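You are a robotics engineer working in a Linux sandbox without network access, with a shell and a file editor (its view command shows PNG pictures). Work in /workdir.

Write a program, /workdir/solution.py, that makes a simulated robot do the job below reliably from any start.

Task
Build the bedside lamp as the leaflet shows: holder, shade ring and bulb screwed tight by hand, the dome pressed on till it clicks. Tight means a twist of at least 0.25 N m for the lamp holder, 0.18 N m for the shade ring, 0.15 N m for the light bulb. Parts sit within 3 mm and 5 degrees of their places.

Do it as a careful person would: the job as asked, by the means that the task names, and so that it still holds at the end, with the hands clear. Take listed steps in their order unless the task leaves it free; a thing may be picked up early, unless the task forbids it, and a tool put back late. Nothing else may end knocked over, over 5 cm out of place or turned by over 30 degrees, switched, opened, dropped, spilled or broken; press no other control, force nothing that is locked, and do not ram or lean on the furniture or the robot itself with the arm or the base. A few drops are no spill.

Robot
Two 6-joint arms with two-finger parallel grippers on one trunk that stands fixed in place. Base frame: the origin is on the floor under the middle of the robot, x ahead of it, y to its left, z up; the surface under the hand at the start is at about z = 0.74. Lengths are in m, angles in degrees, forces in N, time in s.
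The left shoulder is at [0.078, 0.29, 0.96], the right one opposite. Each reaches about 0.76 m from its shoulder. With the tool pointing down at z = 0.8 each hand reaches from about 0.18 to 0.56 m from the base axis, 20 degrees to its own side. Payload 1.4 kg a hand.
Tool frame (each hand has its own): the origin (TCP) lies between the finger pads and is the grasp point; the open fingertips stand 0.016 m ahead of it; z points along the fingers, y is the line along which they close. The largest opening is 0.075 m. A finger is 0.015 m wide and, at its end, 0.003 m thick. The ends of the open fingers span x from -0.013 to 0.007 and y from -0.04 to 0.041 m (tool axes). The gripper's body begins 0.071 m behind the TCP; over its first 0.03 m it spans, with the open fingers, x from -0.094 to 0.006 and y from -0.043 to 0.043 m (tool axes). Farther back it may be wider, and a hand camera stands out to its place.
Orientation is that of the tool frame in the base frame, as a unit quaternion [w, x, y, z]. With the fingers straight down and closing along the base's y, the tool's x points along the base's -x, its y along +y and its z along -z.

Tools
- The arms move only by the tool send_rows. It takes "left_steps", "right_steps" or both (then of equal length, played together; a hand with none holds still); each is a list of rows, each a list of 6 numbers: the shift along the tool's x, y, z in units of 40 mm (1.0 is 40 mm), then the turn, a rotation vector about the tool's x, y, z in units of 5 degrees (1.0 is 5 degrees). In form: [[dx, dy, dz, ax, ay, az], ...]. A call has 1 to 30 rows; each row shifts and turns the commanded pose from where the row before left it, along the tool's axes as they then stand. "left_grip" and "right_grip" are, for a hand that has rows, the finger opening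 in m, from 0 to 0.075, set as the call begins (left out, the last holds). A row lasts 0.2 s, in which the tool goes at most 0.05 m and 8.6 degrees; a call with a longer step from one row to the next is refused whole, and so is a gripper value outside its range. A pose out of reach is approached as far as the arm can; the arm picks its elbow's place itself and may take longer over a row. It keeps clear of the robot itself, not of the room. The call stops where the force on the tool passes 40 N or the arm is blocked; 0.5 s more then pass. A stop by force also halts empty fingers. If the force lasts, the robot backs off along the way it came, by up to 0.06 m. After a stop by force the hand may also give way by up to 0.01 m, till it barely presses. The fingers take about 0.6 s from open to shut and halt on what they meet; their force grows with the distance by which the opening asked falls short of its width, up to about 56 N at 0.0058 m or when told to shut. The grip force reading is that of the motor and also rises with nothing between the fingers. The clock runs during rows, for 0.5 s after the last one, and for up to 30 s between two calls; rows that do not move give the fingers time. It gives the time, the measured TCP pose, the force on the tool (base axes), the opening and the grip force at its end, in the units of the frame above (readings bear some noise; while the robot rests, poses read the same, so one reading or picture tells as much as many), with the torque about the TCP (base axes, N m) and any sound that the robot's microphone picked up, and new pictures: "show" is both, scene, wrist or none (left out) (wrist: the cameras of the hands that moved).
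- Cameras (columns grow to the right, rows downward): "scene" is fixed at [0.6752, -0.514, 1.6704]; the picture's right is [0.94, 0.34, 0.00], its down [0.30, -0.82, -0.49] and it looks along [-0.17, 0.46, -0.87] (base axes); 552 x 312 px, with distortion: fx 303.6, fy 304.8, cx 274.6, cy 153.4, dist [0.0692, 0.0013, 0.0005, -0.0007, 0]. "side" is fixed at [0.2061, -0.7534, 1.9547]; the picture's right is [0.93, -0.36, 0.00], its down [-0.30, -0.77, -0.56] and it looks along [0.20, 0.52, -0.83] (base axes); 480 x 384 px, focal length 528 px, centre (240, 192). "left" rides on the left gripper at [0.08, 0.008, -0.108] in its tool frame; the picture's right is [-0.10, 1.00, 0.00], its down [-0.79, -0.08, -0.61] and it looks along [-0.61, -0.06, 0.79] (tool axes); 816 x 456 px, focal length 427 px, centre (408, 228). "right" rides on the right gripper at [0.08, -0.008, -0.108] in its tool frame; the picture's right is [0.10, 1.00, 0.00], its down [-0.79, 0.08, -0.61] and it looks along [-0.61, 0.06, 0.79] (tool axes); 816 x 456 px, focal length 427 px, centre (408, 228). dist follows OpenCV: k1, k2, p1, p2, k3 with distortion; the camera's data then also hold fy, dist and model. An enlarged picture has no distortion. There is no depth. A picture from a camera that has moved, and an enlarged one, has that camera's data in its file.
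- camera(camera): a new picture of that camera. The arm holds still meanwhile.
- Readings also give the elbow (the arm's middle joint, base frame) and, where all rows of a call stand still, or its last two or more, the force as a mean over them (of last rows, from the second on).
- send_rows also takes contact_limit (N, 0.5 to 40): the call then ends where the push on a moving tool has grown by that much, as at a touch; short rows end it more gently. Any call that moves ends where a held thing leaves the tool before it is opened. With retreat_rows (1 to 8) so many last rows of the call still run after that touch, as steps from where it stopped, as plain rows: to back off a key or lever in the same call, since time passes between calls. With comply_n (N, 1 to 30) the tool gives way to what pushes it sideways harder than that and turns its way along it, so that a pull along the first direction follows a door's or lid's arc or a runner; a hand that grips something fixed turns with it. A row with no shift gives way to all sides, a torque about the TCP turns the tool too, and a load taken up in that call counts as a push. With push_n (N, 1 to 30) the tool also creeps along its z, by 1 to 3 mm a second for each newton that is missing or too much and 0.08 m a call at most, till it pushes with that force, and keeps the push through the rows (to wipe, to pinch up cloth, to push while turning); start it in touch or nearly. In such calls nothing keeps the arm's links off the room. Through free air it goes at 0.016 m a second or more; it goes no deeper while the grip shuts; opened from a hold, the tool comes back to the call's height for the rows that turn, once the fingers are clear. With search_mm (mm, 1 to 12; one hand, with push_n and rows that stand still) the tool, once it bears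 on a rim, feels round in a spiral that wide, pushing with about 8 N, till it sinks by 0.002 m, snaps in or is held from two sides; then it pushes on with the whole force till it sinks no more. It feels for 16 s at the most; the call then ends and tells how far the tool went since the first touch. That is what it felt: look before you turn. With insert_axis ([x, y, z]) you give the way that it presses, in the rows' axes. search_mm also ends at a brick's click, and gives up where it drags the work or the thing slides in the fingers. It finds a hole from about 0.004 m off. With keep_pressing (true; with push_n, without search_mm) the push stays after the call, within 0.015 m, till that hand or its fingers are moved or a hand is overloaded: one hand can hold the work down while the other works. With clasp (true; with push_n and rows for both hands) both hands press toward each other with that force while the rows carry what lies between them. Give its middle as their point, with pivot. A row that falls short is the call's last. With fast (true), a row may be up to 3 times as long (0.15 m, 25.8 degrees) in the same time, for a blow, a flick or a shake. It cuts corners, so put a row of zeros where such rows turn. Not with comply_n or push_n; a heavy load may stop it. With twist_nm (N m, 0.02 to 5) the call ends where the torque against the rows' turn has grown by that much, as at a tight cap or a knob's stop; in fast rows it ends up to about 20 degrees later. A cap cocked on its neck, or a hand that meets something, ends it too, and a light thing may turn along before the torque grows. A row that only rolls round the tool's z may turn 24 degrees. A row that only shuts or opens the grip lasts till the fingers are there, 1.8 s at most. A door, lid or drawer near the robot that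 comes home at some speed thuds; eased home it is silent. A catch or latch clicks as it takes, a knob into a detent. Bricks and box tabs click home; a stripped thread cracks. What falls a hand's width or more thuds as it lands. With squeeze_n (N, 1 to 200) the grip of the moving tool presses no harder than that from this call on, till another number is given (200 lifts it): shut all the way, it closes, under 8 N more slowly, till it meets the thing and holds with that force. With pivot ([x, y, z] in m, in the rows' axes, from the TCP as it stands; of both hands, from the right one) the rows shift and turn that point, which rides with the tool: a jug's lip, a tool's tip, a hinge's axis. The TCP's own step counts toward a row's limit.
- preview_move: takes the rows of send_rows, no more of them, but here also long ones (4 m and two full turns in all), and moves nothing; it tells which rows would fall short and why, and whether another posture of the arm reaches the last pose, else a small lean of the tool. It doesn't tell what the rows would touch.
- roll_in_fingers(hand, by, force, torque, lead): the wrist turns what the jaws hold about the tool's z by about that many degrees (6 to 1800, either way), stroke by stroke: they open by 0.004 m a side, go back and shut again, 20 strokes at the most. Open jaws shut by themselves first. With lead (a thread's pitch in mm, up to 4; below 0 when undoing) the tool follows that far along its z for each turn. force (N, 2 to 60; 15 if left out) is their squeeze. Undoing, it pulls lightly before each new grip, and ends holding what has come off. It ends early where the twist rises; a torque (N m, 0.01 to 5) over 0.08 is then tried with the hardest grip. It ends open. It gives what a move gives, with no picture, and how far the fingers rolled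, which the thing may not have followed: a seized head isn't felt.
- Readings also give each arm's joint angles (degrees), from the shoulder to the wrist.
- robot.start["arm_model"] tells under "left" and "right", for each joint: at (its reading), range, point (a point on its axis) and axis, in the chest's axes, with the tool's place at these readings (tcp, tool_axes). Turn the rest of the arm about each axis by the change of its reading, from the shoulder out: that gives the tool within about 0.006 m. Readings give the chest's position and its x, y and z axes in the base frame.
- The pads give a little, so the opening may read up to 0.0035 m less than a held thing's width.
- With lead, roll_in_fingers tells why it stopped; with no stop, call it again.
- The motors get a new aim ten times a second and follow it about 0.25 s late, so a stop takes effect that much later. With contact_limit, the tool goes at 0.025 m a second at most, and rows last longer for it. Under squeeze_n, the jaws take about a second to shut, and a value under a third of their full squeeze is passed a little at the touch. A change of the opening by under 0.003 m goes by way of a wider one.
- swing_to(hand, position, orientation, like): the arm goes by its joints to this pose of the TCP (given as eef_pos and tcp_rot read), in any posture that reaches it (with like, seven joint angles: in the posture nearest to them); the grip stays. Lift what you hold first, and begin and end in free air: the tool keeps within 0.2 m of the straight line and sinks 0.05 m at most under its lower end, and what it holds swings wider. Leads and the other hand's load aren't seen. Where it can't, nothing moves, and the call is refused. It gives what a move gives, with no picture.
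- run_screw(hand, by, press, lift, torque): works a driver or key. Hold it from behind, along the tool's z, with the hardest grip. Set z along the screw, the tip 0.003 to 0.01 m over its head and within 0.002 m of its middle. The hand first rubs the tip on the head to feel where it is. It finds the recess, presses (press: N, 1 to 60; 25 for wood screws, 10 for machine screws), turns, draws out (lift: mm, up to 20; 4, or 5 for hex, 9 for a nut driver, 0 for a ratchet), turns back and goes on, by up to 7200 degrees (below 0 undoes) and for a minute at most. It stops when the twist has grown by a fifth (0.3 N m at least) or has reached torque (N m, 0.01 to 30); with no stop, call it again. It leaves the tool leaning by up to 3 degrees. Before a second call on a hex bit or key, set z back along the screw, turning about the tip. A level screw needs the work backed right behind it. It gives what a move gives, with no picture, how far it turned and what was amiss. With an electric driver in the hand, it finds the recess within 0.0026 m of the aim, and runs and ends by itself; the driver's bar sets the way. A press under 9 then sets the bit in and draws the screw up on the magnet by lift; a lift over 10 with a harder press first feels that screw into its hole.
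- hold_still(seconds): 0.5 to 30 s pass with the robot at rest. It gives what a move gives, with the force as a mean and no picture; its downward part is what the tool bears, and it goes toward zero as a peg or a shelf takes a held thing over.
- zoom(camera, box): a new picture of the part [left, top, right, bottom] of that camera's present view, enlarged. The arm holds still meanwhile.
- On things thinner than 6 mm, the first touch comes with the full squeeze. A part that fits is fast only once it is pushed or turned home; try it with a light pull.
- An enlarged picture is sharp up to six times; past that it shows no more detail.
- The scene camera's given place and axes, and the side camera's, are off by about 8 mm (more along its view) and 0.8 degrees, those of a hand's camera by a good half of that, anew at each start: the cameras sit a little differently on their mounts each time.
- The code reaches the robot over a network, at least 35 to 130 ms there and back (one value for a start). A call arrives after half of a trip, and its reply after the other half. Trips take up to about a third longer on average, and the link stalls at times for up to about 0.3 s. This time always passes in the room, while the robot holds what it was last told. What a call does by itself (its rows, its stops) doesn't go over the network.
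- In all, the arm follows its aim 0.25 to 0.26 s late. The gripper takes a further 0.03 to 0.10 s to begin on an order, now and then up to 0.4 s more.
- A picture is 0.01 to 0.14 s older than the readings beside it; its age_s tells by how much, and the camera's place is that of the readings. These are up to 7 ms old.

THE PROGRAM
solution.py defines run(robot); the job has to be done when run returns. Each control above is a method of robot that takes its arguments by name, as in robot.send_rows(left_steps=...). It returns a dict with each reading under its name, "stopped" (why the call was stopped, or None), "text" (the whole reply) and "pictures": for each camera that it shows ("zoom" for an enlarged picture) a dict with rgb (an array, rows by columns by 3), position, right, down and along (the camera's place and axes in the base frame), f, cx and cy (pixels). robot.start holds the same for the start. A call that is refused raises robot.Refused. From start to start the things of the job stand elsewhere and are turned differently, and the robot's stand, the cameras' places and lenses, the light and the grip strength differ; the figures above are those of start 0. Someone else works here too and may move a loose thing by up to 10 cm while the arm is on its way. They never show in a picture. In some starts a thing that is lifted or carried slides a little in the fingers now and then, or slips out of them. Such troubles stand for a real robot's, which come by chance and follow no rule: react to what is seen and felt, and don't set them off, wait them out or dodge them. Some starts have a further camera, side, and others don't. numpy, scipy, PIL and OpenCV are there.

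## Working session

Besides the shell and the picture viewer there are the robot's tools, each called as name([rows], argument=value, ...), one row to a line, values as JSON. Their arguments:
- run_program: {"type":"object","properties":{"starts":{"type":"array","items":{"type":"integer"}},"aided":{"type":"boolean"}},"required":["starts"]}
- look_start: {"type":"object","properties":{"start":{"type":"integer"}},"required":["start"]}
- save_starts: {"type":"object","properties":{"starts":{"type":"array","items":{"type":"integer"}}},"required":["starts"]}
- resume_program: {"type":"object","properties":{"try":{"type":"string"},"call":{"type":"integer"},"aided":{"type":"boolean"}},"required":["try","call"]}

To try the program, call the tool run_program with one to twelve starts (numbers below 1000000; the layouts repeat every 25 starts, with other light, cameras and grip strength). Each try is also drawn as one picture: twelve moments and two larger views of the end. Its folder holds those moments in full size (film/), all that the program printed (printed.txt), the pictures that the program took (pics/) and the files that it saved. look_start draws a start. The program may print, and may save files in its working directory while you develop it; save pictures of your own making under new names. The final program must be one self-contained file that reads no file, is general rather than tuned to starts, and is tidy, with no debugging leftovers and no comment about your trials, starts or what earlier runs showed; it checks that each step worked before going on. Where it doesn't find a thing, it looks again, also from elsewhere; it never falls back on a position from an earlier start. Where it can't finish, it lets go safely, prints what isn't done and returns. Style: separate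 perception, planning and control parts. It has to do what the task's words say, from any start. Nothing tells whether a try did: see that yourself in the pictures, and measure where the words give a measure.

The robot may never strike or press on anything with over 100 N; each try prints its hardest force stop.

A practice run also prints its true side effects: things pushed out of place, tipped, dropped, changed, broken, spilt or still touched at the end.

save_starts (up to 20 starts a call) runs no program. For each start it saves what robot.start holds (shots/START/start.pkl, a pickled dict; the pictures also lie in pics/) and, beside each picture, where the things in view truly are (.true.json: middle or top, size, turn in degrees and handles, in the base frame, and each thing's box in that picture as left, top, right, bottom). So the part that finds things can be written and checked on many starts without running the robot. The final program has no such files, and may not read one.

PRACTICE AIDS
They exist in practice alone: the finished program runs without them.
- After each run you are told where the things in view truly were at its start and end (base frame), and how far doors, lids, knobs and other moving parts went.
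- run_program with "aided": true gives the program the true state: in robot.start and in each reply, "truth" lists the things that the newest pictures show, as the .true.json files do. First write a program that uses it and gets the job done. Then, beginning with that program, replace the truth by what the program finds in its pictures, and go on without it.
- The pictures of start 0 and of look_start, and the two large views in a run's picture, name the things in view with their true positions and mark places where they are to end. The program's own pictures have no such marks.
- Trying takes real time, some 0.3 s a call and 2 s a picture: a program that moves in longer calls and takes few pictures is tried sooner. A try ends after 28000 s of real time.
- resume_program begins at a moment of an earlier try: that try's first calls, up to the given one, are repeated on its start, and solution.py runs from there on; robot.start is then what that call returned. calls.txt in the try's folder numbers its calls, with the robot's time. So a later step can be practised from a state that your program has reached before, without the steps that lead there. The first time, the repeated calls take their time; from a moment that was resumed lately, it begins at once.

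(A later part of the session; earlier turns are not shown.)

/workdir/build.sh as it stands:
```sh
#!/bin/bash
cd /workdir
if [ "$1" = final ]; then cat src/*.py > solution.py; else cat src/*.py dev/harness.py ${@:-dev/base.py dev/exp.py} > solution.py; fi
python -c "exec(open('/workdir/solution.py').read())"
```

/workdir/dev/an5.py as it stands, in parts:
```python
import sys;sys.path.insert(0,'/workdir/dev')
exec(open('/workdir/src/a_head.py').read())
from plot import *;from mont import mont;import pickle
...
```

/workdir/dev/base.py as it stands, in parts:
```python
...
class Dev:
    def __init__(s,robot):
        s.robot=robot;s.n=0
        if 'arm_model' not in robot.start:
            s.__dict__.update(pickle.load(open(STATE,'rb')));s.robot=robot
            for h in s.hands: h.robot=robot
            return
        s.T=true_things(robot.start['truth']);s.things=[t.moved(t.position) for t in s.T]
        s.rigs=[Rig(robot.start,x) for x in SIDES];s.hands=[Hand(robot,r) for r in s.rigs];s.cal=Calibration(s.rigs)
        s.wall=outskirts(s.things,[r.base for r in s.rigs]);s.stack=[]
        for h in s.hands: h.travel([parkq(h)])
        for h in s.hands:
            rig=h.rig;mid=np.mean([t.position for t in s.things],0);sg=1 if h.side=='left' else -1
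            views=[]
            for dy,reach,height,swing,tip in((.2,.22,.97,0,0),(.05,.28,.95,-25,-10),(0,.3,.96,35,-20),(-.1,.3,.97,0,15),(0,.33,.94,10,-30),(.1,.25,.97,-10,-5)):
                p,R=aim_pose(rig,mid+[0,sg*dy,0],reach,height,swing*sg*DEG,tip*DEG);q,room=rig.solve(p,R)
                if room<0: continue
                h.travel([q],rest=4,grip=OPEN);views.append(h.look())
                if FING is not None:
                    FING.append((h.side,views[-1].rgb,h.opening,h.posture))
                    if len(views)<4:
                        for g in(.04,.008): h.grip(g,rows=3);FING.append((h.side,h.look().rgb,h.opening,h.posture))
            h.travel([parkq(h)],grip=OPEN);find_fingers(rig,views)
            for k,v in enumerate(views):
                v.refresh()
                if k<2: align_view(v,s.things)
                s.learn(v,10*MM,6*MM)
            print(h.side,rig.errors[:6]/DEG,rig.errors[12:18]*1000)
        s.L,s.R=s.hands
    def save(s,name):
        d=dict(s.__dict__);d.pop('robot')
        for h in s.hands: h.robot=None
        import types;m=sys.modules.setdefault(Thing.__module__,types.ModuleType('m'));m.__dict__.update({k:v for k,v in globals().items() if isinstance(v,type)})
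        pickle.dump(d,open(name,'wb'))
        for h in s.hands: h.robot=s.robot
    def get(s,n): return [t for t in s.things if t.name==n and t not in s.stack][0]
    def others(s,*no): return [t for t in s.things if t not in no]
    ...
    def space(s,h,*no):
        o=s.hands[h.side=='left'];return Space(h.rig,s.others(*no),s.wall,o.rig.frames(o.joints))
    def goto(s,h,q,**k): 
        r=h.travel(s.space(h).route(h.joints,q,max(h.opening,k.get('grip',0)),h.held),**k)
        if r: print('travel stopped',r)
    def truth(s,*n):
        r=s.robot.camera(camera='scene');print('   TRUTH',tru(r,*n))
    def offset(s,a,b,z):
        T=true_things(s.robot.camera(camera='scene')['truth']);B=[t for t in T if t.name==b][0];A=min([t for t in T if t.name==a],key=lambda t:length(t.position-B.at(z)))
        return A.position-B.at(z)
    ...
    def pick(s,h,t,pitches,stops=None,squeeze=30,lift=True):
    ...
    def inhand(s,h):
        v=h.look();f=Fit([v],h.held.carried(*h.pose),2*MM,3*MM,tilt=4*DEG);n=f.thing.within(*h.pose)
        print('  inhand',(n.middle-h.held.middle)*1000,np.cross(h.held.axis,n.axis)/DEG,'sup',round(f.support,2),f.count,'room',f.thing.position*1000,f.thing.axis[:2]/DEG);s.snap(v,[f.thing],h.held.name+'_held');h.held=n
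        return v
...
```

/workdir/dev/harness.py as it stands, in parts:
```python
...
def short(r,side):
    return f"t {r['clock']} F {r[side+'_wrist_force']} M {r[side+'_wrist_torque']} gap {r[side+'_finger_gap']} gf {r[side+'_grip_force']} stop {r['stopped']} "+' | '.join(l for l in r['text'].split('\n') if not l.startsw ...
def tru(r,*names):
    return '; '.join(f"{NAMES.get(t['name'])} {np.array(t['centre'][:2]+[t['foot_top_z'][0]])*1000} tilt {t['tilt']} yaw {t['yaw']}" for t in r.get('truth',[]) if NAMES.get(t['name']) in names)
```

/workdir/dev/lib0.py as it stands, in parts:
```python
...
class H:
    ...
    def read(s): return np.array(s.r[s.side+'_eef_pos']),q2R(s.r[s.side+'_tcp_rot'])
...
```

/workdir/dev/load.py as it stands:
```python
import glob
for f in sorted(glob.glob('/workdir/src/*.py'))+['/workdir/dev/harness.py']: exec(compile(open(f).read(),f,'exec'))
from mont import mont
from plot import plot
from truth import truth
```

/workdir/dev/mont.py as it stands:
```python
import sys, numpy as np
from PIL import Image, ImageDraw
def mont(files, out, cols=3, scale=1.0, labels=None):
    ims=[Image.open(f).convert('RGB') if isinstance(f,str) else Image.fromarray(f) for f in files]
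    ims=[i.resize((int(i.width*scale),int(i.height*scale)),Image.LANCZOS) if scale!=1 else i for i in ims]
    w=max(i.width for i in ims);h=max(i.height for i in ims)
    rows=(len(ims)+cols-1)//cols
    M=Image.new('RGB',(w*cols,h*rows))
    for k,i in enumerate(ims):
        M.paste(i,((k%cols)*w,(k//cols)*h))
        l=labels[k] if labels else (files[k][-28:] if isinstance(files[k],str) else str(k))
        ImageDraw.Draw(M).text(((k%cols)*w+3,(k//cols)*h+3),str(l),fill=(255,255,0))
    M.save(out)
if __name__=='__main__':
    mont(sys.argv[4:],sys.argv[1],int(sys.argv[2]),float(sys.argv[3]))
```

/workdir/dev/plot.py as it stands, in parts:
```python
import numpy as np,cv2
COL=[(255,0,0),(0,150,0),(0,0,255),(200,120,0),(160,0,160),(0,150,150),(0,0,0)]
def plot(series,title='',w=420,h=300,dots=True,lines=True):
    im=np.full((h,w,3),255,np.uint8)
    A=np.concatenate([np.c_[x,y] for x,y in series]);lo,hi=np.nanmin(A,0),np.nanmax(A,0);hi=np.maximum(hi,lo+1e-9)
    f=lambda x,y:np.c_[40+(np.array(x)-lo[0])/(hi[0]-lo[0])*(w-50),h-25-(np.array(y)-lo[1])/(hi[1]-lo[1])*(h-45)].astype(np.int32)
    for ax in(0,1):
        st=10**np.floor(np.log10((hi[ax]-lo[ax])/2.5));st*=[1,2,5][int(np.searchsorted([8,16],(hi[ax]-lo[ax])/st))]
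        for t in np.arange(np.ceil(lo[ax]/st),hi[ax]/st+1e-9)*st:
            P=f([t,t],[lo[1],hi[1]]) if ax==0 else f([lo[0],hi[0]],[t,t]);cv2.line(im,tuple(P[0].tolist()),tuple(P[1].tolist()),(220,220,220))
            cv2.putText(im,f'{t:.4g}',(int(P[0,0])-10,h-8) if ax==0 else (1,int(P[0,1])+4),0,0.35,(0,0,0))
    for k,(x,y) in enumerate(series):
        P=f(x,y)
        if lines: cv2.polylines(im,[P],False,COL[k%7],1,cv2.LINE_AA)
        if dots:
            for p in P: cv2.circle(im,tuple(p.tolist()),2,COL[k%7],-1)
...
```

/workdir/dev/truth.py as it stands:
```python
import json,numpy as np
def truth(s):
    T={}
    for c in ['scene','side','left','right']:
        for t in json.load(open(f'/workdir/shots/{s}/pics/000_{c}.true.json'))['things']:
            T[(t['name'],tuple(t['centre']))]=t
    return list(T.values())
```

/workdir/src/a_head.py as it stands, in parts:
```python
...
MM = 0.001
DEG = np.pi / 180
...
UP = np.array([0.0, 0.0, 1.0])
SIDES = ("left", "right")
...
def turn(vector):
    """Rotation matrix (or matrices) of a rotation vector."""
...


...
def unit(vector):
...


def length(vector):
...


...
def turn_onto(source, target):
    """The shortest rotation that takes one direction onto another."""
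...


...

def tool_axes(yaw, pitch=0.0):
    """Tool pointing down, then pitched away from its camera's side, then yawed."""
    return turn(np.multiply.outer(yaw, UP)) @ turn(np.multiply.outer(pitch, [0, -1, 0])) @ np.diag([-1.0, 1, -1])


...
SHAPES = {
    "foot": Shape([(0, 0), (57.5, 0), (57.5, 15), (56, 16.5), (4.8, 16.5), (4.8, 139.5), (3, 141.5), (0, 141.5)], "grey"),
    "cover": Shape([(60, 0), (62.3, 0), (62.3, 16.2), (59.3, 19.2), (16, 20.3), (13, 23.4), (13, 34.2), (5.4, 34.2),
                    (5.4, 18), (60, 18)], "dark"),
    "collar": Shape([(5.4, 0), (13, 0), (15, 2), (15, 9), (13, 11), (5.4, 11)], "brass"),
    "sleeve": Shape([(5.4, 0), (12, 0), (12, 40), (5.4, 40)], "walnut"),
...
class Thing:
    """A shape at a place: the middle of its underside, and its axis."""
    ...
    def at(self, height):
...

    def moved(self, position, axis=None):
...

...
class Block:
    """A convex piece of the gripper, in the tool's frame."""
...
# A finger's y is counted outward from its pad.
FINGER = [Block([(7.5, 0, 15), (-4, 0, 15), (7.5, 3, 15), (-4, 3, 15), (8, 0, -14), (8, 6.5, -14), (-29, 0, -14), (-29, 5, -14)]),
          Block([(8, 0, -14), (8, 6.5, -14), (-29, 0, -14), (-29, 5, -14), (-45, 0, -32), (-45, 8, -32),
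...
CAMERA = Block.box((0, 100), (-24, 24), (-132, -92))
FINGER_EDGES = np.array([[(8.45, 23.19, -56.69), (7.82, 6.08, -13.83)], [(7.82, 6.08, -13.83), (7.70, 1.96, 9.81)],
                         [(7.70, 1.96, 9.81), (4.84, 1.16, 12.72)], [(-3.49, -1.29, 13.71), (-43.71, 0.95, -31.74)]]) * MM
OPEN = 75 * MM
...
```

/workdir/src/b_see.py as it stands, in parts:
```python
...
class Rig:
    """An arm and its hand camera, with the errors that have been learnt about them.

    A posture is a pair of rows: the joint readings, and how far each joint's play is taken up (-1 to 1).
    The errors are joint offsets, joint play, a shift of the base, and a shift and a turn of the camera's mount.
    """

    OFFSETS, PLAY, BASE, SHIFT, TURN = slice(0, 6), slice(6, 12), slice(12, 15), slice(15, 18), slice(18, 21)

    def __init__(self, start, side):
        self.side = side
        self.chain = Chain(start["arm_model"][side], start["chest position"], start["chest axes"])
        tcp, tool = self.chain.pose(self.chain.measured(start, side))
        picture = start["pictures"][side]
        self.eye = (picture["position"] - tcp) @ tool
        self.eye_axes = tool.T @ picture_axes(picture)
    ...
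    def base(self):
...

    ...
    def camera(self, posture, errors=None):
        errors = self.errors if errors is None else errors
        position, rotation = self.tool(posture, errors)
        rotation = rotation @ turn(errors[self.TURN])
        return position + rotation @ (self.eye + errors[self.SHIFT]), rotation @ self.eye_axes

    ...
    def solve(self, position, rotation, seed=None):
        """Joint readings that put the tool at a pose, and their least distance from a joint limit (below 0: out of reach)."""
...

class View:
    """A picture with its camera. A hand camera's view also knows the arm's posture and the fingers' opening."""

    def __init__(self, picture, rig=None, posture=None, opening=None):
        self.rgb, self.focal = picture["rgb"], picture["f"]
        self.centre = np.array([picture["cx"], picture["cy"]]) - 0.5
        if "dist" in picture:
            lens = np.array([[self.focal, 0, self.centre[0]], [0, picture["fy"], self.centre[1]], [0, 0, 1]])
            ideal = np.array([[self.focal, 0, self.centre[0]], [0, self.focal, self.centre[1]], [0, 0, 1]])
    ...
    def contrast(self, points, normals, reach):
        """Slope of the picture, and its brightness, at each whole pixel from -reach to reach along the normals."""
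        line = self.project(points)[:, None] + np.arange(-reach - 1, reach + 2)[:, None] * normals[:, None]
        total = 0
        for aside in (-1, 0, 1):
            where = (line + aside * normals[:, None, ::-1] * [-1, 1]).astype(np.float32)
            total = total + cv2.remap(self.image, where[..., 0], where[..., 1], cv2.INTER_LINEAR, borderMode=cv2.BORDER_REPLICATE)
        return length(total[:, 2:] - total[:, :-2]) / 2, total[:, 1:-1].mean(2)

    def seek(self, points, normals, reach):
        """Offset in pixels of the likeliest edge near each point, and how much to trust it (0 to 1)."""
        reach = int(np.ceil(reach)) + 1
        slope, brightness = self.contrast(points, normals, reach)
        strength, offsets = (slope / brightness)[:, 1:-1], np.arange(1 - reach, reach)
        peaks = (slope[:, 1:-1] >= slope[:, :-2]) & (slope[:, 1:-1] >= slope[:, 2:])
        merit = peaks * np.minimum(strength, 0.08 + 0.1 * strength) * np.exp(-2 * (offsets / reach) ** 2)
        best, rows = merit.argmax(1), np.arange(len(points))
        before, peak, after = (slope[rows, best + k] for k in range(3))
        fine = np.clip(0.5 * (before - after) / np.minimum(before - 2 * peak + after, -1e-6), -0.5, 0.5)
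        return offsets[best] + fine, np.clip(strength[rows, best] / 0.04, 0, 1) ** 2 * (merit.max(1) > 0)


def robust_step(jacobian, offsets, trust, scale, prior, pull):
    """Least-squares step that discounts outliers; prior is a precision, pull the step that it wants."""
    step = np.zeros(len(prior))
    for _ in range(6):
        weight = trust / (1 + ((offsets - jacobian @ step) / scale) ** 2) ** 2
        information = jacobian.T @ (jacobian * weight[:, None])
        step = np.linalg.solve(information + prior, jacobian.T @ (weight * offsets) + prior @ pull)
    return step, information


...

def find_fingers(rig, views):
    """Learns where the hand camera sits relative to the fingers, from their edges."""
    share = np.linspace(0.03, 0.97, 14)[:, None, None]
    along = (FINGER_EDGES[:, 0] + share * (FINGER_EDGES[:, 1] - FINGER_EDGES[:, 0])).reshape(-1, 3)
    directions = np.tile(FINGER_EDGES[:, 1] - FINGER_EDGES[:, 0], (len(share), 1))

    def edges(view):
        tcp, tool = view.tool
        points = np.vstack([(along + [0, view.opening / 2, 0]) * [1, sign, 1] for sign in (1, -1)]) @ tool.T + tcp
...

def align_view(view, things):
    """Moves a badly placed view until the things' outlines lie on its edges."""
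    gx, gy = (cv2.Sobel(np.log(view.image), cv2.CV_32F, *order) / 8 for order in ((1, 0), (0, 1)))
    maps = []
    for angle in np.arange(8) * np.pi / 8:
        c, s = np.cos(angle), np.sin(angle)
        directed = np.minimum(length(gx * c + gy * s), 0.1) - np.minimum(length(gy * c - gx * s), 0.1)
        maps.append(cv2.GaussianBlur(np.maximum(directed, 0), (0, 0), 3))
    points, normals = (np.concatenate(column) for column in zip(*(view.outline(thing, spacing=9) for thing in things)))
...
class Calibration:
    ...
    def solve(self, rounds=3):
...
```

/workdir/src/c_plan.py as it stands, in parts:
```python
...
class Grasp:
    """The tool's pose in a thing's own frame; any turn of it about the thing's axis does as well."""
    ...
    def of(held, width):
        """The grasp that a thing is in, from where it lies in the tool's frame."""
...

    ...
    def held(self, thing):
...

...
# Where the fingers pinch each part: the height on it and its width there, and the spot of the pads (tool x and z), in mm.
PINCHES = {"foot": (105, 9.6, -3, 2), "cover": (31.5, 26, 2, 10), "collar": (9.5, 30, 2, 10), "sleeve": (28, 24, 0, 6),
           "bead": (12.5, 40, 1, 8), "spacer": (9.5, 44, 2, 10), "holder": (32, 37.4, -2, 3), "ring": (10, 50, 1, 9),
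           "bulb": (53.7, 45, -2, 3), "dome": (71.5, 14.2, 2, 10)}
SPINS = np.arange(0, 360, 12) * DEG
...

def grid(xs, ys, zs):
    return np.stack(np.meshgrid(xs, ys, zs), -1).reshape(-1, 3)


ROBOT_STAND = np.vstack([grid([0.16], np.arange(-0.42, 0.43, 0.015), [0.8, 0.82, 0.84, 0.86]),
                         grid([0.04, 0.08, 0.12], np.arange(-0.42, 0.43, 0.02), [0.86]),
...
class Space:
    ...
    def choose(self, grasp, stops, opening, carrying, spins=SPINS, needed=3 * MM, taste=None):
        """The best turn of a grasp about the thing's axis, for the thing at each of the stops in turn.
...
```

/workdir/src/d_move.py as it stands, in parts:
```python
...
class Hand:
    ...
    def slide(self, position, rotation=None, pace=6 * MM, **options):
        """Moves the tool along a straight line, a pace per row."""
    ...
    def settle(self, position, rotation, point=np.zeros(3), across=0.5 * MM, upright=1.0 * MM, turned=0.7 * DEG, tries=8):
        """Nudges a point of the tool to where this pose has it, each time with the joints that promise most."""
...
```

View /workdir/view/a.png

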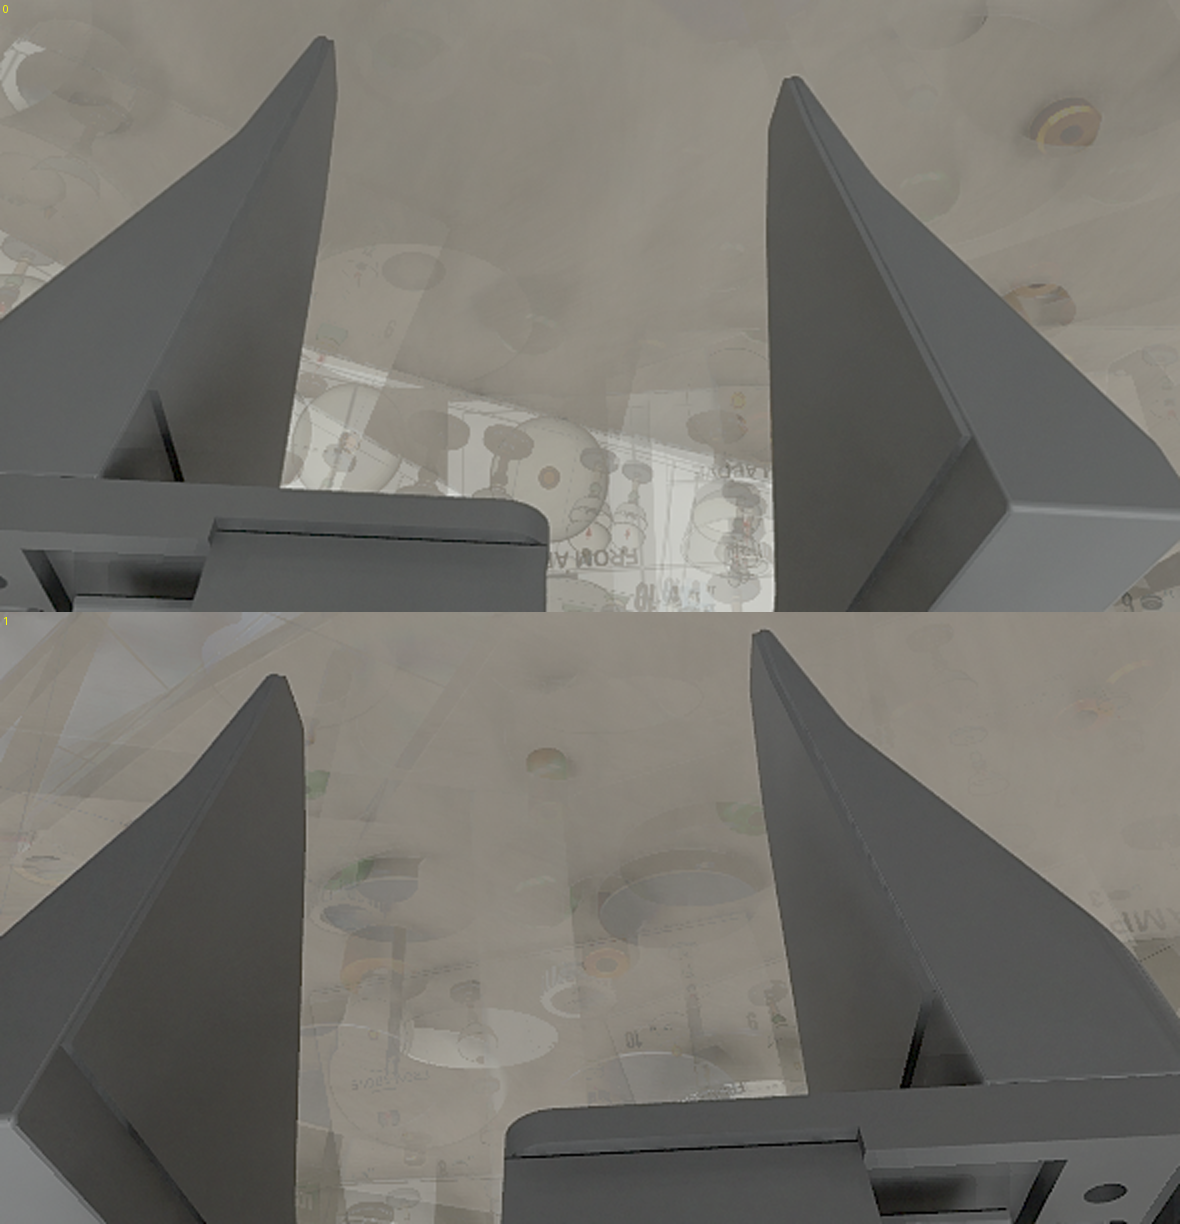

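```bash
cd /workdir; cat > dev/f3.py <<'E'
exec(open('/workdir/dev/load.py').read())
from scipy.optimize import least_squares
from scipy.sparse import lil_matrix
cams=[]
def prep(im): return cv2.GaussianBlur(im.astype(np.float32).mean(2),(0,0),0.7)+12
for s in(4,11,20):
    F,st=pickle.load(open(f'/workdir/runs/019_start{s}/fing.pkl','rb'))
    for side in SIDES:
        rig=Rig(st,side);p=st['pictures'][side];I=[]
        for g in(.075,.04,.008):
            X=[f for f in F if f[0]==side and abs(f[2]-g)<.003]
            I.append((prep(np.median([f[1] for f in X],0)),np.mean([f[2] for f in X])*0+g))
        cams.append(dict(n=f'{s}{side[0]}m',eye=rig.eye,ax=rig.eye_axes,f=p['f'],c=np.array([p['cx'],p['cy']])-.5,I=I,e=np.zeros(6)))
for s in range(40):
    st=pickle.load(open(f'/workdir/shots/{s}/start.pkl','rb'))
    for side in SIDES:
        rig=Rig(st,side);p=st['pictures'][side]
        cams.append(dict(n=f'{s}{side[0]}',eye=rig.eye,ax=rig.eye_axes,f=p['f'],c=np.array([p['cx'],p['cy']])-.5,I=[(prep(p['rgb']),.075)],e=np.zeros(6)))
print([round(c['f']) for c in cams[:12]])
V=np.array([(8.45,23.19,-56.69),(7.82,6.08,-13.83),(7.7,2.2,9.8),(6,1.3,12.5),(3.5,0,14),(-5,0,14),(-12,0,5),(-26,0,-11),(-43.7,0,-31.7)])*MM
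NS=[14,12,3,2,6,6,6,6]
def pts(V,g):
    P=np.vstack([a+(np.arange(n)[:,None]+.5)/n*(b-a) for a,b,n in zip(V,V[1:],NS)]);T=np.vstack([np.tile(b-a,(n,1)) for a,b,n in zip(V,V[1:],NS)])
    return np.vstack([(P+[0,g/2,0])*[1,s,1] for s in(1,-1)]),np.vstack([T*[1,s,1]*s for s in(1,-1)])
def proj(c,P,e):
    l=((P@turn(e[3:]))-c['eye']-e[:3])@c['ax'];return l[...,:2]/l[...,2:]*c['f']+c['c']
def un(c,V,g):
    P,T=pts(V,g);u=proj(c,P,c['e']);t=unit(proj(c,P+T*.01,c['e'])-u);return P,u,t[:,::-1]*[-1,1]
def samp(im,u): u=u.astype(np.float32);return cv2.remap(im,u[...,0],u[...,1],cv2.INTER_LINEAR,borderMode=cv2.BORDER_REPLICATE)
def coarse(c):
    im,g=c['I'][0];c['e'][:]=0;P,u,n=un(c,V,g);L=cv2.GaussianBlur(np.log(im),(0,0),1.5)
    sh=np.stack(np.meshgrid(*[np.arange(-13,14)*MM]*3),-1).reshape(-1,3)
    l=(P-c['eye']-sh[:,None])@c['ax'];U=l[...,:2]/l[...,2:]*c['f']+c['c']
    m=np.clip(samp(L,U+2.5*n)-samp(L,U-2.5*n),-.1,.25).mean(1);c['e'][:3]=sh[m.argmax()];c['m']=m.max()
def meas(c,reach):
    out=[]
    for im,g in c['I']:
        P,u,n=un(c,V,g);o=np.arange(-reach-2,reach+3);pr=sum(samp(im,u[:,None]+o[:,None]*n[:,None]+a*n[:,None,::-1]*[-1,1]) for a in(-1,0,1))
        sl=(pr[:,2:]-pr[:,:-2])/2;k=(sl[:,1:-1]*np.exp(-.5*(o[2:-2]/reach)**2)).argmax(1);r=np.arange(len(k));a,b,d=(sl[r,k+j] for j in range(3))
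        off=o[2:-2][k]+np.clip(.5*(a-d)/np.minimum(a-2*b+d,-1e-6),-.5,.5);w=np.clip(b/pr[r,k+2]/.04,0,1)*(b>=a)*(b>=d)*(u[:,1]<395)
        if g<.02: w*=np.tile(np.arange(sum(NS))<sum(NS[:3]),2)
        out.append((g,u+off[:,None]*n,n,w,off))
    return out
free=np.ones(V.shape,bool);free[4:,1]=False
V0=V.copy()
for it,reach in enumerate((5,5,4,3,3,2,2)):
    if it in(0,2,4):
        for c in cams: coarse(c)
        print('coarse',np.sort([c['m'] for c in cams])[[0,3,10,40]]*100)
    M=[meas(c,reach) for c in cams]
    def res(c,m,V,e): return np.concatenate([((proj(c,pts(V,g)[0],e)-u)*n).sum(1)*w for g,u,n,w,_ in m])
    nv=free.sum();N=np.zeros((nv+6*len(cams),)*2);x=np.zeros(len(N))
    for _ in range(4):
        N[:]=0;b=np.zeros(len(N))
        for k,(c,m) in enumerate(zip(cams,M)):
            r=res(c,m,V,c['e']);J=[]
            for i,j in zip(*np.nonzero(free)):
                W=V.copy();W[i,j]+=1e-6;J.append((res(c,m,W,c['e'])-r)/1e-6)
            for d in np.eye(6)*1e-6: J.append((res(c,m,V,c['e']+d)-r)/1e-6)
            J=np.array(J).T;w=1/(1+(r/(.25*reach))**2)**2*4*(4 if len(c['I'])>1 else 1);idx=np.r_[:nv,nv+6*k:nv+6*k+6]
            N[np.ix_(idx,idx)]+=J.T@(J*w[:,None]);b[idx]-=J.T@(w*r)
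        pr=np.r_[[1.5*MM]*nv,np.tile([3*MM]*3+[.3*DEG]*3,len(cams))]**-2.;cur=np.r_[(V-V0)[free],np.concatenate([c['e'] for c in cams])]
        x=np.linalg.solve(N+np.diag(pr),b-pr*cur);V[free]+=x[:nv]
        for k,c in enumerate(cams): c['e']+=x[nv+6*k:nv+6*k+6]
    sup=[np.mean(np.concatenate([(abs(o)<.8)[w>.3] for g,u,n,w,o in m])) for m in M]
    print(it,np.round(np.array(sup[:6])*100),np.sort(sup)[[0,3,10,40]]*100)
print(np.round(V*1000,2).tolist())
E=np.array([c['e'] for c in cams])/np.r_[[MM]*3,[DEG/10]*3];print('mean',E.mean(0),'sd',E.std(0))
for k in list(range(6))+[6+2*s+j for s in(4,11,20,6,12) for j in(0,1)]: print(cams[k]['n'],E[k],round(sup[k],2))
ims=[]
for c in(cams[5],cams[2]):
  for im,g in c['I']:
    o=cv2.resize(cv2.cvtColor((255*(np.clip(im-12,0,255)/255)**.5).astype(np.uint8),cv2.COLOR_GRAY2RGB),None,fx=2,fy=2,interpolation=cv2.INTER_CUBIC)
    for u in un(c,V,g)[1]: cv2.circle(o,tuple(np.round(u*2+.5).astype(int).tolist()),1,(255,0,0),-1)
    ims.append(o[280:700,440:1240])
mont(ims,'/workdir/view/a.png',3,.7)
E
rm -f view/a.png; time OMP_NUM_THREADS=1 python dev/f3.py
```

```text
[427, 427, 427, 427, 427, 427, 427, 427, 427, 427, 427, 427]
coarse [13.5 15.9 19.9 22.9]
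0 [25. 26. 29. 30. 46. 30.] [ 5.1 14.9 18.4 33.3]
1 [88. 90. 87. 88. 80. 89.] [62.2 78.3 85.  89.7]
coarse [13.8 15.9 20.1 23.4]
2 [40. 54. 33. 42. 21. 51.] [ 6.2 11.9 17.9 38.5]
3 [94. 94. 90. 95. 84. 94.] [70.3 81.8 90.3 94.3]
coarse [14.3 16.5 20.1 23.4]
4 [44. 61. 34. 42. 22. 63.] [ 9.6 15.6 20.  39. ]
5 [96. 95. 85. 96. 88. 95.] [70.7 84.5 91.6 95.5]
6 [94. 94. 93. 96. 88. 94.] [78.  86.2 92.3 94.8]
[[6.18, 25.88, -55.72], [5.92, 7.53, -11.09], [5.79, 2.69, 16.49], [5.71, 0.0, 15.49], [4.41, 0.0, 16.12], [-5.16, 0.0, 16.02], [-17.02, 0.0, 3.01], [-25.95, 0.0, -10.23], [-41.46, 0.0, -33.17]]
mean [ 0.4  0.2 -0.7  0.7  0.  -0.3] sd [3.9 2.7 4.8 2.6 2.9 2.5]
4lm [  5.5   4.7 -14.    0.5   2.7  -5.9] 0.94
4rm [ 0.9 -5.2 -1.1  2.8 -9.   1.8] 0.94
11lm [-5.9  5.6  4.4  0.8  1.7  3.7] 0.93
11rm [ 3.8 -1.3 -7.3  3.6 -1.8 -3.3] 0.96
20lm [-0.5  1.9 -9.9  3.7 -2.1  0.5] 0.88
20rm [-0.3 -1.2  1.7 -2.3  0.  -2.1] 0.94
4l [  5.4   4.7 -14.    1.3   2.8  -4.4] 0.93
4r [ 0.9 -5.2 -1.1  1.7 -8.3  0.2] 0.94
11l [-5.9  5.5  4.1  0.1  0.7  2.2] 0.9
11r [ 3.6 -1.3 -7.1  4.4 -1.4 -3.2] 0.97
20l [-0.7  1.9 -9.6  3.5 -1.6  0.6] 0.96
20r [-0.4 -1.2  1.9 -2.5 -0.2 -2.4] 0.95
6l [-3.3  0.5 -3.3 -0.4 -0.1  0.8] 0.86
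6r [ 2.5 -0.9  0.  -0.9 -4.  -0.3] 0.8
12l [ 3.3 -7.2  2.   1.8  1.5  1.5] 0.92
12r [ 4.8 -2.5 -1.2 -2.7  2.9  2.5] 0.94
real	2m9.616s
user	1m14.465s
sys	0m52.683s
```

View /workdir/view/a.png

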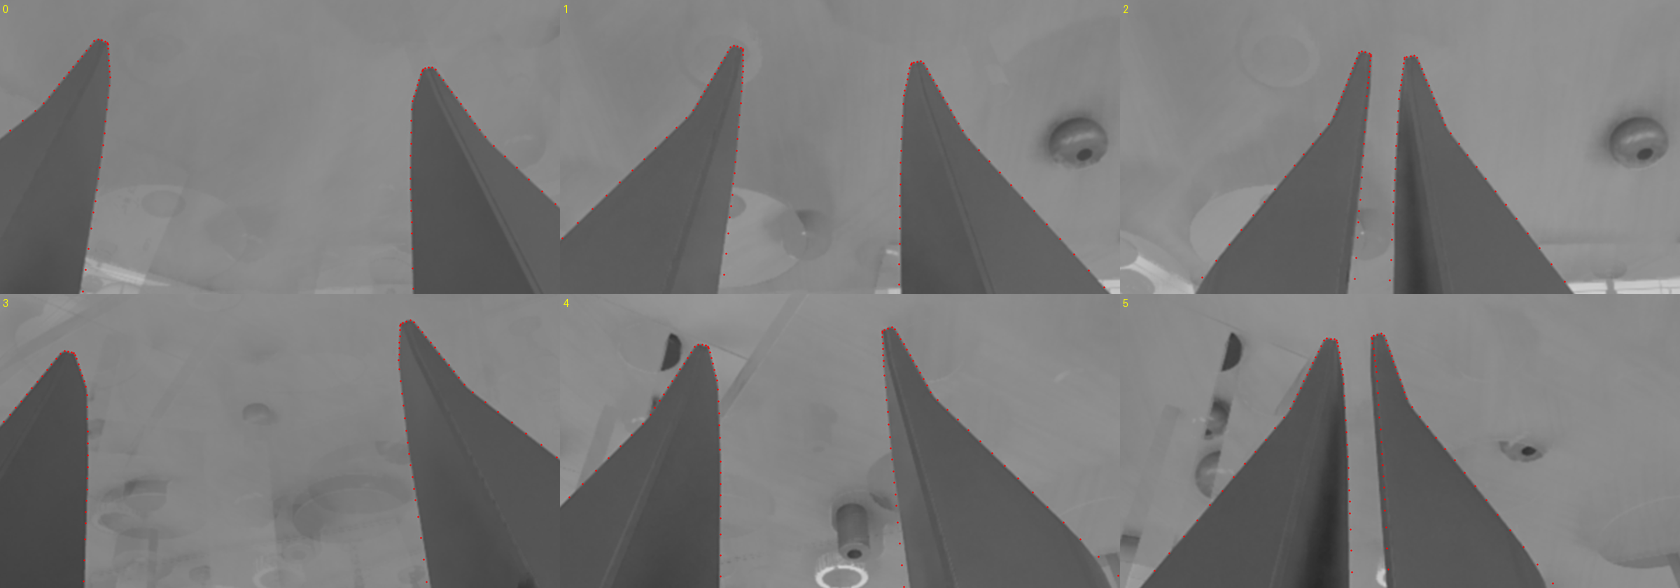

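```bash
cd /workdir; python - <<'E'
import re
p='src/a_head.py';s=open(p).read()
a=s.index("FINGER = [Block");b=s.index("PALM = ")
s=s[:a]+'''FINGER = [Block([(6, 0, 16), (-5.5, 0, 16), (6, 2.8, 16), (-5.5, 2.8, 16), (6, 0, -11), (6, 7.5, -11), (-28, 0, -11), (-28, 5, -11)]),
          Block([(6, 0, -11), (6, 7.5, -11), (-28, 0, -11), (-28, 5, -11), (7, 0, -71), (7, 28, -71), (7, 26, -56), (-90, 0, -71), (-90, 10, -71)])]
'''+s[b:]
a=s.index("FINGER_EDGES = ");b=s.index("OPEN = ")
s=s[:a]+'''FINGER_OUTLINE = np.array([(6.18, 25.88, -55.72), (5.92, 7.53, -11.09), (5.79, 2.69, 16.49), (5.71, 0, 15.49), (4.41, 0, 16.12),
                           (-5.16, 0, 16.02), (-17.02, 0, 3.01), (-25.95, 0, -10.23), (-41.46, 0, -33.17)]) * MM
'''+s[b:]
open(p,'w').write(s)
p='src/b_see.py';s=open(p).read()
a=s.index("def find_fingers");b=s.index("def align_view")
s=s[:a]+'''def sample(image, pixels):
    pixels = pixels.astype(np.float32)
    return cv2.remap(image, pixels[..., 0], pixels[..., 1], cv2.INTER_LINEAR, borderMode=cv2.BORDER_REPLICATE)


def find_fingers(rig, views):
    """Learns how the hand camera sits on its mount from the dark outline of the open fingers. Gives the share found."""
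    image = np.median([view.image.mean(2) for view in views], 0).astype(np.float32)
    counts = (14, 12, 3, 2, 6, 6, 6, 6)
    sides = np.repeat(np.diff(FINGER_OUTLINE, axis=0), counts, 0)
    shares = np.concatenate([(np.arange(count) + 0.5) / count for count in counts])[:, None]
    finger = np.repeat(FINGER_OUTLINE[:-1], counts, 0) + shares * sides + [0, OPEN / 2, 0]
    points, sides = np.vstack([finger, finger * [1, -1, 1]]), np.vstack([sides, sides * [-1, 1, -1]])

    def project(points, mount):
        local = (points @ turn(mount[..., 3:]) - rig.eye - mount[..., None, :3]) @ rig.eye_axes
        return local[..., :2] / local[..., 2:] * views[0].focal + views[0].centre

    def outward(mount):
        return unit(project(points + 0.01 * sides, mount) - project(points, mount))[:, ::-1] * [-1, 1]

    mounts = np.pad(grid(*[np.arange(-16, 17, 1.25) * MM] * 3), ((0, 0), (0, 3)))
    smooth, pixels, normals = cv2.GaussianBlur(np.log(image), (0, 0), 1.5), project(points, mounts), 2.5 * outward(np.zeros(6))
    mount = mounts[np.clip(sample(smooth, pixels + normals) - sample(smooth, pixels - normals), -0.1, 0.25).sum(1).argmax()]
    prior = np.diag(np.repeat([8 * MM, 0.6 * DEG], 3) ** -2)
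    for reach in (5, 4, 3, 2, 2):
        pixels, normals, offsets = project(points, mount), outward(mount), np.arange(-reach - 2, reach + 3)
        profile = sample(image, pixels[:, None] + offsets[:, None] * normals[:, None])
        slope = (profile[:, 2:] - profile[:, :-2]) / 2
        best, fine, height = peaks(slope, slope[:, 1:-1] * np.exp(-0.5 * (offsets[2:-2] / reach) ** 2))
        found, trust = offsets[2:-2][best] + fine, np.clip(height / profile.mean(1) / 0.04, 0, 1) ** 2 * (pixels[:, 1] < 395)
        jacobian = ((project(points, mount + np.eye(6) * 1e-6) - pixels) * normals).sum(2).T / 1e-6
        mount = mount + robust_step(jacobian, found, trust, 0.3 * reach, prior, -mount)[0]
    rig.errors[Rig.MOUNT] = rig.expected[Rig.MOUNT] = mount
    rig.spread[Rig.MOUNT] = np.repeat([0.35 * MM, 0.15 * DEG], 3)
    return np.mean((np.abs(found) < 1) & (trust > 0.2))


'''+s[b:]
s=s.replace("OFFSETS, PLAY, BASE, SHIFT, TURN = slice(0, 6), slice(6, 12), slice(12, 15), slice(15, 18), slice(18, 21)","OFFSETS, PLAY, BASE, MOUNT = slice(0, 6), slice(6, 12), slice(12, 15), slice(15, 21)")
s=s.replace('''        rotation = rotation @ turn(errors[self.TURN])
        return position + rotation @ (self.eye + errors[self.SHIFT]), rotation @ self.eye_axes''','''        rotation = rotation @ turn(errors[self.MOUNT][3:])
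        return position + rotation @ (self.eye + errors[self.MOUNT][:3]), rotation @ self.eye_axes''')
a=s.index("        total = 0\n        for aside");b=s.index("        return length(total[:, 2:]")
s=s[:a]+'''        total = sum(sample(self.image, line + aside * normals[:, None, ::-1] * [-1, 1]) for aside in (-1, 0, 1))
'''+s[b:]
a=s.index("        peaks = (slope");b=s.index("def robust_step")
s=s[:a]+'''        crest = (slope[:, 1:-1] >= slope[:, :-2]) & (slope[:, 1:-1] >= slope[:, 2:])
        merit = crest * np.minimum(strength, 0.08 + 0.1 * strength) * np.exp(-2 * (offsets / reach) ** 2)
        best, fine, _ = peaks(slope, merit)
        return offsets[best] + fine, np.clip(strength[np.arange(len(best)), best] / 0.04, 0, 1) ** 2 * (merit.max(1) > 0)


def peaks(slope, merit):
    """For each row: the inner column of the highest merit, the slope's crest relative to it, and the slope there."""
    best = merit.argmax(1)
    before, peak, after = (slope[np.arange(len(best)), best + k] for k in range(3))
    return best, np.clip(0.5 * (before - after) / np.minimum(before - 2 * peak + after, -1e-6), -0.5, 0.5), peak


'''+s[b:]
# move sample
a=s.index("def sample(");b=s.index("def find_fingers");smp=s[a:b];s=s[:a]+s[b:];s=s.replace("class View:",smp+"class View:")
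open(p,'w').write(s)
p='src/c_plan.py';s=open(p).read()
g='''def grid(xs, ys, zs):
    return np.stack(np.meshgrid(xs, ys, zs), -1).reshape(-1, 3)


'''
s=s.replace(g,'')
s=s.replace('''PINCHES = {"foot": (105, 9.6, -3, 2), "cover": (31.5, 26, 2, 10), "collar": (9.5, 30, 2, 10), "sleeve": (28, 24, 0, 6),
           "bead": (12.5, 40, 1, 8), "spacer": (9.5, 44, 2, 10), "holder": (32, 37.4, -2, 3), "ring": (10, 50, 1, 9),
           "bulb": (53.7, 45, -2, 3), "dome": (71.5, 14.2, 2, 10)}''','''PINCHES = {"foot": (60, 9.6, -4, 2), "cover": (30, 26, 0, 10), "collar": (8, 30, 0, 11), "sleeve": (28, 24, -2, 6),
           "bead": (12.5, 40, -1, 8), "spacer": (8, 44, 0, 11), "holder": (32, 37.4, -3, 3), "ring": (10, 50, -1, 9),
           "bulb": (53.7, 45, -3, 3), "dome": (70, 14.2, 0, 10)}''')
open(p,'w').write(s)
p='src/a_head.py';s=open(p).read();s=s.replace("def tool_axes(",g+"def tool_axes(");open(p,'w').write(s)
E
cat > dev/t1.py <<'E'
exec(open('/workdir/dev/load.py').read())
for s in (4,11,20,6,12,0,1,2,3):
    st=pickle.load(open(f'/workdir/shots/{s}/start.pkl','rb'))
    for side in SIDES:
        rig=Rig(st,side);t=time.time();sup=find_fingers(rig,[View(st['pictures'][side])]);print(s,side,rig.errors[15:]/np.repeat([MM,DEG/10],3),round(sup,2),round(time.time()-t,2))
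E
OMP_NUM_THREADS=1 python dev/t1.py; python - <<'E'
import json
print(json.dumps(json.load(open('/workdir/shots/20/pics/000_scene.true.json'))['things'][:3]))
E
```

```text
4 left [  5.4   4.7 -14.    1.4   2.7  -4.4] 0.86 4.8
4 right [ 0.9 -5.2 -1.1  1.4 -8.6 -0.2] 0.9 0.44
11 left [-5.9  5.5  4.1  0.2  0.6  2.4] 0.83 0.36
11 right [ 3.6 -1.3 -7.1  4.2 -1.6 -3.5] 0.93 0.84
20 left [-0.7  1.9 -9.6  3.6 -1.6  0.7] 0.9 0.48
20 right [-0.4 -1.2  1.9 -2.8 -0.3 -2.7] 0.92 0.28
6 left [-3.3  0.5 -3.3 -0.3 -0.2  0.9] 0.68 0.32
6 right [ 3.1 -0.7 -0.9 -0.3 -5.6 -1. ] 0.56 0.32
12 left [ 3.3 -7.2  1.9  2.   1.6  1.7] 0.72 1.74
12 right [ 4.8 -2.5 -1.2 -2.9  2.8  2.3] 0.89 0.36
0 left [ 8.5  0.8 -4.4  1.9 -0.8  1.4] 0.91 0.32
0 right [ 3.5  1.8 -0.7  1.3 -2.7 -2.6] 0.93 0.34
1 left [-3.2  3.8 -1.8  1.2 -2.6 -1.4] 0.87 3.34
1 right [-4.8  1.2  2.7 -1.1  1.7  0.9] 0.92 0.31
2 left [ 0.1  1.7 -1.4 -0.6 -4.8  0.4] 0.91 0.35
2 right [ 0.4  1.  -3.1 -1.6  2.6 -2.6] 0.92 0.39
3 left [-2.1 -0.5  0.9  3.9 -2.3 -1.1] 0.92 0.38
3 right [ 4.1  1.7 -2.5  3.2  2.2 -0.2] 0.93 2.18
[{"name": "lamp foot", "centre": [0.321, -0.145, 0.811], "size": [0.116, 0.116, 0.142], "yaw": 150.0, "tilt": 0, "foot_top_z": [0.74, 0.882], "box": [238, 109, 271, 153]}, {"name": "foot cover", "centre": [0.317, 0.029, 0.757], "size": [0.125, 0.125, 0.034], "yaw": 16.0, "tilt": 0, "foot_top_z": [0.74, 0.774], "box": [250, 97, 283, 121]}, {"name": "brass collar", "centre": [0.53, 0.187, 0.745], "size": [0.03, 0.03, 0.011], "yaw": -168.0, "tilt": 0, "foot_top_z": [0.74, 0.751], "box": [325, 90, 333, 97]}]
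```

```bash
cd /workdir; cat >> dev/harness.py <<'E'
class Counting:
    def __init__(s,robot,n=0): s.r=robot;s.n=n;s.start=robot.start;s.Refused=robot.Refused
    def __getattr__(s,k):
        f=getattr(s.r,k)
        def g(*a,**kw): s.n+=1;return f(*a,**kw)
        return g
def dump(obj,name):
    import types
    m=sys.modules.setdefault(Thing.__module__,types.ModuleType('m'));m.__dict__.update({k:v for k,v in globals().items() if isinstance(v,type)})
    class P(pickle.Pickler):
        def persistent_id(s,o): return 'robot' if isinstance(o,Counting) else ('S'+[k for k in SHAPES if SHAPES[k] is o][0]) if isinstance(o,Shape) and o in SHAPES.values() else None
    P(open(name,'wb')).dump(obj)
def undump(name,robot):
    class U(pickle.Unpickler):
        def persistent_load(s,p): return robot if p=='robot' else SHAPES[p[1:]]
        def find_class(s,m,n): return globals()[n] if n in globals() and not m.startswith(('numpy','scipy')) else super().find_class(m,n)
    return U(open(name,'rb')).load()
E
python - <<'E'
p='/workdir/dev/base.py';s=open(p).read()
a=s.index("        if 'arm_model' not in");b=s.index("        s.T=true")
s=s[:a]+s[b:]
a=s.index("    def save(");b=s.index("    def get(")
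s=s[:a]+"    def save(s): dump(s,f'state{s.robot.n}.pkl');print('saved',s.robot.n)\n"+s[b:]
open(p,'w').write(s)
E
cat > dev/exp.py <<'E'
def run(robot):
    robot=Counting(robot);d=Dev(robot);L,R=d.L,d.R;h=R
    foot=d.get('foot');d.stack.append(foot);t=d.get('holder');top=foot.shape.height
    d.pick(h,t,(0,),stops=[t.moved(foot.at(top+.02))],squeeze=20);d.save()
    t=h.held;g=Grasp.of(t,h.width);at=lambda z:t.moved(foot.at(z),UP)
    _,spin,qs=d.space(h,foot).choose(g,[at(top-.01),at(top+.025)],g.opening,False)
    d.goto(h,qs[1],rest=3);v=d.inhand(h);print(qs[0]/DEG)
    def pose(z):
        R=h.pose[1];R=turn_onto(R@h.held.axis,UP)@R
        return foot.at(z)-R@h.held.position,R
    p,Rr=pose(top+.006);h.slide(p,Rr);p,Rr=pose(top+.003);h.settle(p,Rr,h.held.position)
    off=d.offset('holder','foot',top+.003)+h.pose[0]-p;print('  hover',(h.pose[0]-p)*1000,'true off',off*1000,short(h.reply,h.side))
    p,Rr=pose(top+.0015);h.settle(p-off,Rr,h.held.position);d.truth('holder','foot');d.save()
    for z in(-.001,-.004,-.007):
        p,Rr=pose(top+z);h.slide(p-off,Rr,pace=1.5*MM);print(z,(h.pose[0]-p+off)*1000,short(h.reply,h.side));d.truth('holder')
    d.save()
    for k in range(4):
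        r=robot.roll_in_fingers(hand='right',by=360,force=15,torque=0.3,lead=1);print(short(r,'right'));d.truth('holder','foot')
E
./build.sh
```

```text
(no output)
```

run_program(starts=[20], aided=true)

```text
start 20: the program ran to its end; ended at 268 s after 73 calls; force stops 0; side effects: none; picture: runs/020_start20/film.png
truly, at the start (base frame, m): lamp foot middle [0.321, -0.145, 0.811], turned 150.0 degrees; foot cover middle [0.317, 0.029, 0.757], turned 16.0 degrees; brass collar middle [0.53, 0.187, 0.745], turned -168.0 degrees; wooden sleeve middle [0.494, 0.109, 0.76], turned 138.0 degrees; green bead middle [0.541, -0.026, 0.752], turned 152.0 degrees; brass collar middle [0.521, 0.045, 0.745], turned 52.0 degrees; dark spacer middle [0.348, 0.186, 0.745], turned -177.0 degrees; lamp shade middle [0.588, -0.427, 0.76], turned -72.0 degrees; lamp holder middle [0.306, -0.273, 0.762], turned -77.0 degrees; shade ring middle [0.42, -0.397, 0.748], turned -96.0 degrees; light bulb middle [0.291, -0.355, 0.778], turned 6.0 degrees; opal dome middle [0.361, -0.597, 0.778], turned 130.0 degrees; bulb stand middle [0.31, -0.392, 0.751], turned -107.0 degrees
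truly, at the end (base frame, m): lamp foot middle [0.315, -0.143, 0.811], turned 143.0 degrees; foot cover middle [0.317, 0.029, 0.757], turned 16.0 degrees; brass collar middle [0.53, 0.187, 0.745], turned -168.0 degrees; wooden sleeve middle [0.494, 0.109, 0.76], turned 138.0 degrees; green bead middle [0.541, -0.026, 0.752], turned 152.0 degrees; brass collar middle [0.521, 0.045, 0.745], turned 52.0 degrees; dark spacer middle [0.348, 0.186, 0.745], turned -177.0 degrees; lamp shade middle [0.588, -0.427, 0.76], turned -72.0 degrees; lamp holder middle [0.315, -0.143, 0.894], turned -27.0 degrees; shade ring middle [0.42, -0.397, 0.748], turned -96.0 degrees; light bulb middle [0.291, -0.355, 0.778], turned 6.0 degrees; opal dome middle [0.361, -0.597, 0.778], turned 130.0 degrees; bulb stand middle [0.31, -0.392, 0.751], turned -107.0 degrees
left [-0.  -0.5  0.2  2.5  0.6  1.3] [ 9.1 -1.1 -2.4 -0.7  1.7 -9.8]
right [-0.1  0.2 -0.1 -0.8 -2.9 -0.4] [-1.9 -6.6  1.5 -0.4 -1.2  1.7]
PICK holder right rank 0 q [  6.9  22.9 129.2  28.5  92.9   7.1] local [ 0.2  0.1 -0.2] sup 0.81
  at [-0.8 -0.1 -0.4] refit [ 0.3 -0.2 -0.3] t 89.7 F [-0.4, 1.0, 0.4] M [-0.03, 0.03, 0.04] gap 0.0591 gf 0.1 stop None 
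  shut t 93.1 F [0.0, 0.3, 3.5] M [-0.03, 0.03, 0.01] gap 0.0356 gf 16.5 stop None 
  up [-0.3 -0.6  2. ] strain [-0.1 -0.3 -0.1 -0.1  0.2 -0.2] t 95.7 F [-0.2, -0.8, -1.5] M [0.04, -0.05, -0.02] gap 0.0356 gf 17.0 stop None 
  inhand [-0.6  0.2  0.8] [-0.4  0.2 -0. ] sup 0.68 276 room [ 306.1 -272.8  776. ] [ 0.3 -0.2]
saved 38
  inhand [ 0.1 -0.  -0.3] [ 0.  -0.1  0. ] sup 0.76 279 room [ 323.7 -144.2  905.8] [-0.6 -0.4]
[ 32.3  18.4 100.1  62.2  93.2  -1.5]
  hover [-0.2 -0.   1. ] true off [-1.2  1.   0.5] t 111.2 F [-1.1, -0.6, 0.1] M [-0.03, 0.0, -0.03] gap 0.0356 gf 15.9 stop None 
   TRUTH foot [ 321. -145.  740.] tilt 0 yaw 150.0; holder [ 321. -145.  882.] tilt 2 yaw -43.0
saved 59
-0.001 [2.  0.8 1.7] t 121.4 F [2.5, 2.5, 0.3] M [-0.07, 0.01, -0.03] gap 0.0356 gf 16.3 stop None 
   TRUTH holder [ 323. -144.  882.] tilt 1 yaw -43.0
-0.004 [1.8 0.4 5. ] t 123.4 F [2.0, 2.0, 8.8] M [-0.03, 0.02, -0.03] gap 0.0356 gf 16.5 stop None 
   TRUTH holder [ 323. -144.  881.] tilt 1 yaw -43.0
-0.007 [1.3 0.4 8.3] t 125.8 F [3.2, 0.9, 11.9] M [0.1, 0.06, 0.02] gap 0.0356 gf 16.8 stop None 
   TRUTH holder [ 323. -144.  881.] tilt 1 yaw -44.0
saved 65
t 168.3 F [3.4, 2.2, 1.5] M [-0.03, 0.05, 0.04] gap 0.0544 gf 0.0 stop None fingers rolled: 360.0 | strokes: 6
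   TRUTH foot [ 321. -145.  740.] tilt 0 yaw 150.0; holder [ 321. -145.  876.] tilt 0 yaw -64.0
t 199.6 F [-0.6, -0.6, -1.1] M [-0.01, 0.01, 0.01] gap 0.0692 gf 0.1 stop None fingers rolled: 360.0 | strokes: 3
   TRUTH foot [ 318. -143.  740.] tilt 0 yaw 146.0; holder [ 318. -143.  875.] tilt 0 yaw -55.0
t 233.7 F [0.8, -0.4, -1.4] M [-0.03, -0.05, 0.04] gap 0.0688 gf 0.0 stop None fingers rolled: 360.0 | strokes: 3
   TRUTH foot [ 318. -143.  740.] tilt 0 yaw 146.0; holder [ 318. -143.  873.] tilt 0 yaw -44.0
t 267.9 F [-1.3, -2.0, -0.5] M [0.02, -0.01, 0.01] gap 0.0665 gf 0.0 stop None fingers rolled: 360.0 | strokes: 3
   TRUTH foot [ 315. -143.  740.] tilt 0 yaw 143.0; holder [ 315. -143.  872.] tilt 0 yaw -27.0
```

```bash
cd /workdir; tail -5 runs/020_start20/calls.txt; cat > dev/exp.py <<'E'
def run(robot):
    robot=Counting(robot,73)
    for k in range(5):
        r=robot.roll_in_fingers(hand='right',by=240,force=15,torque=0.3,lead=1.5);print(short(r,'right'));print(tru(robot.camera(camera='scene'),'holder','foot'))
E
./build.sh
```

```text
69 199.6 s camera
70 233.7 s roll_in_fingers
71 233.8 s camera
72 267.9 s roll_in_fingers
73 267.9 s camera
```

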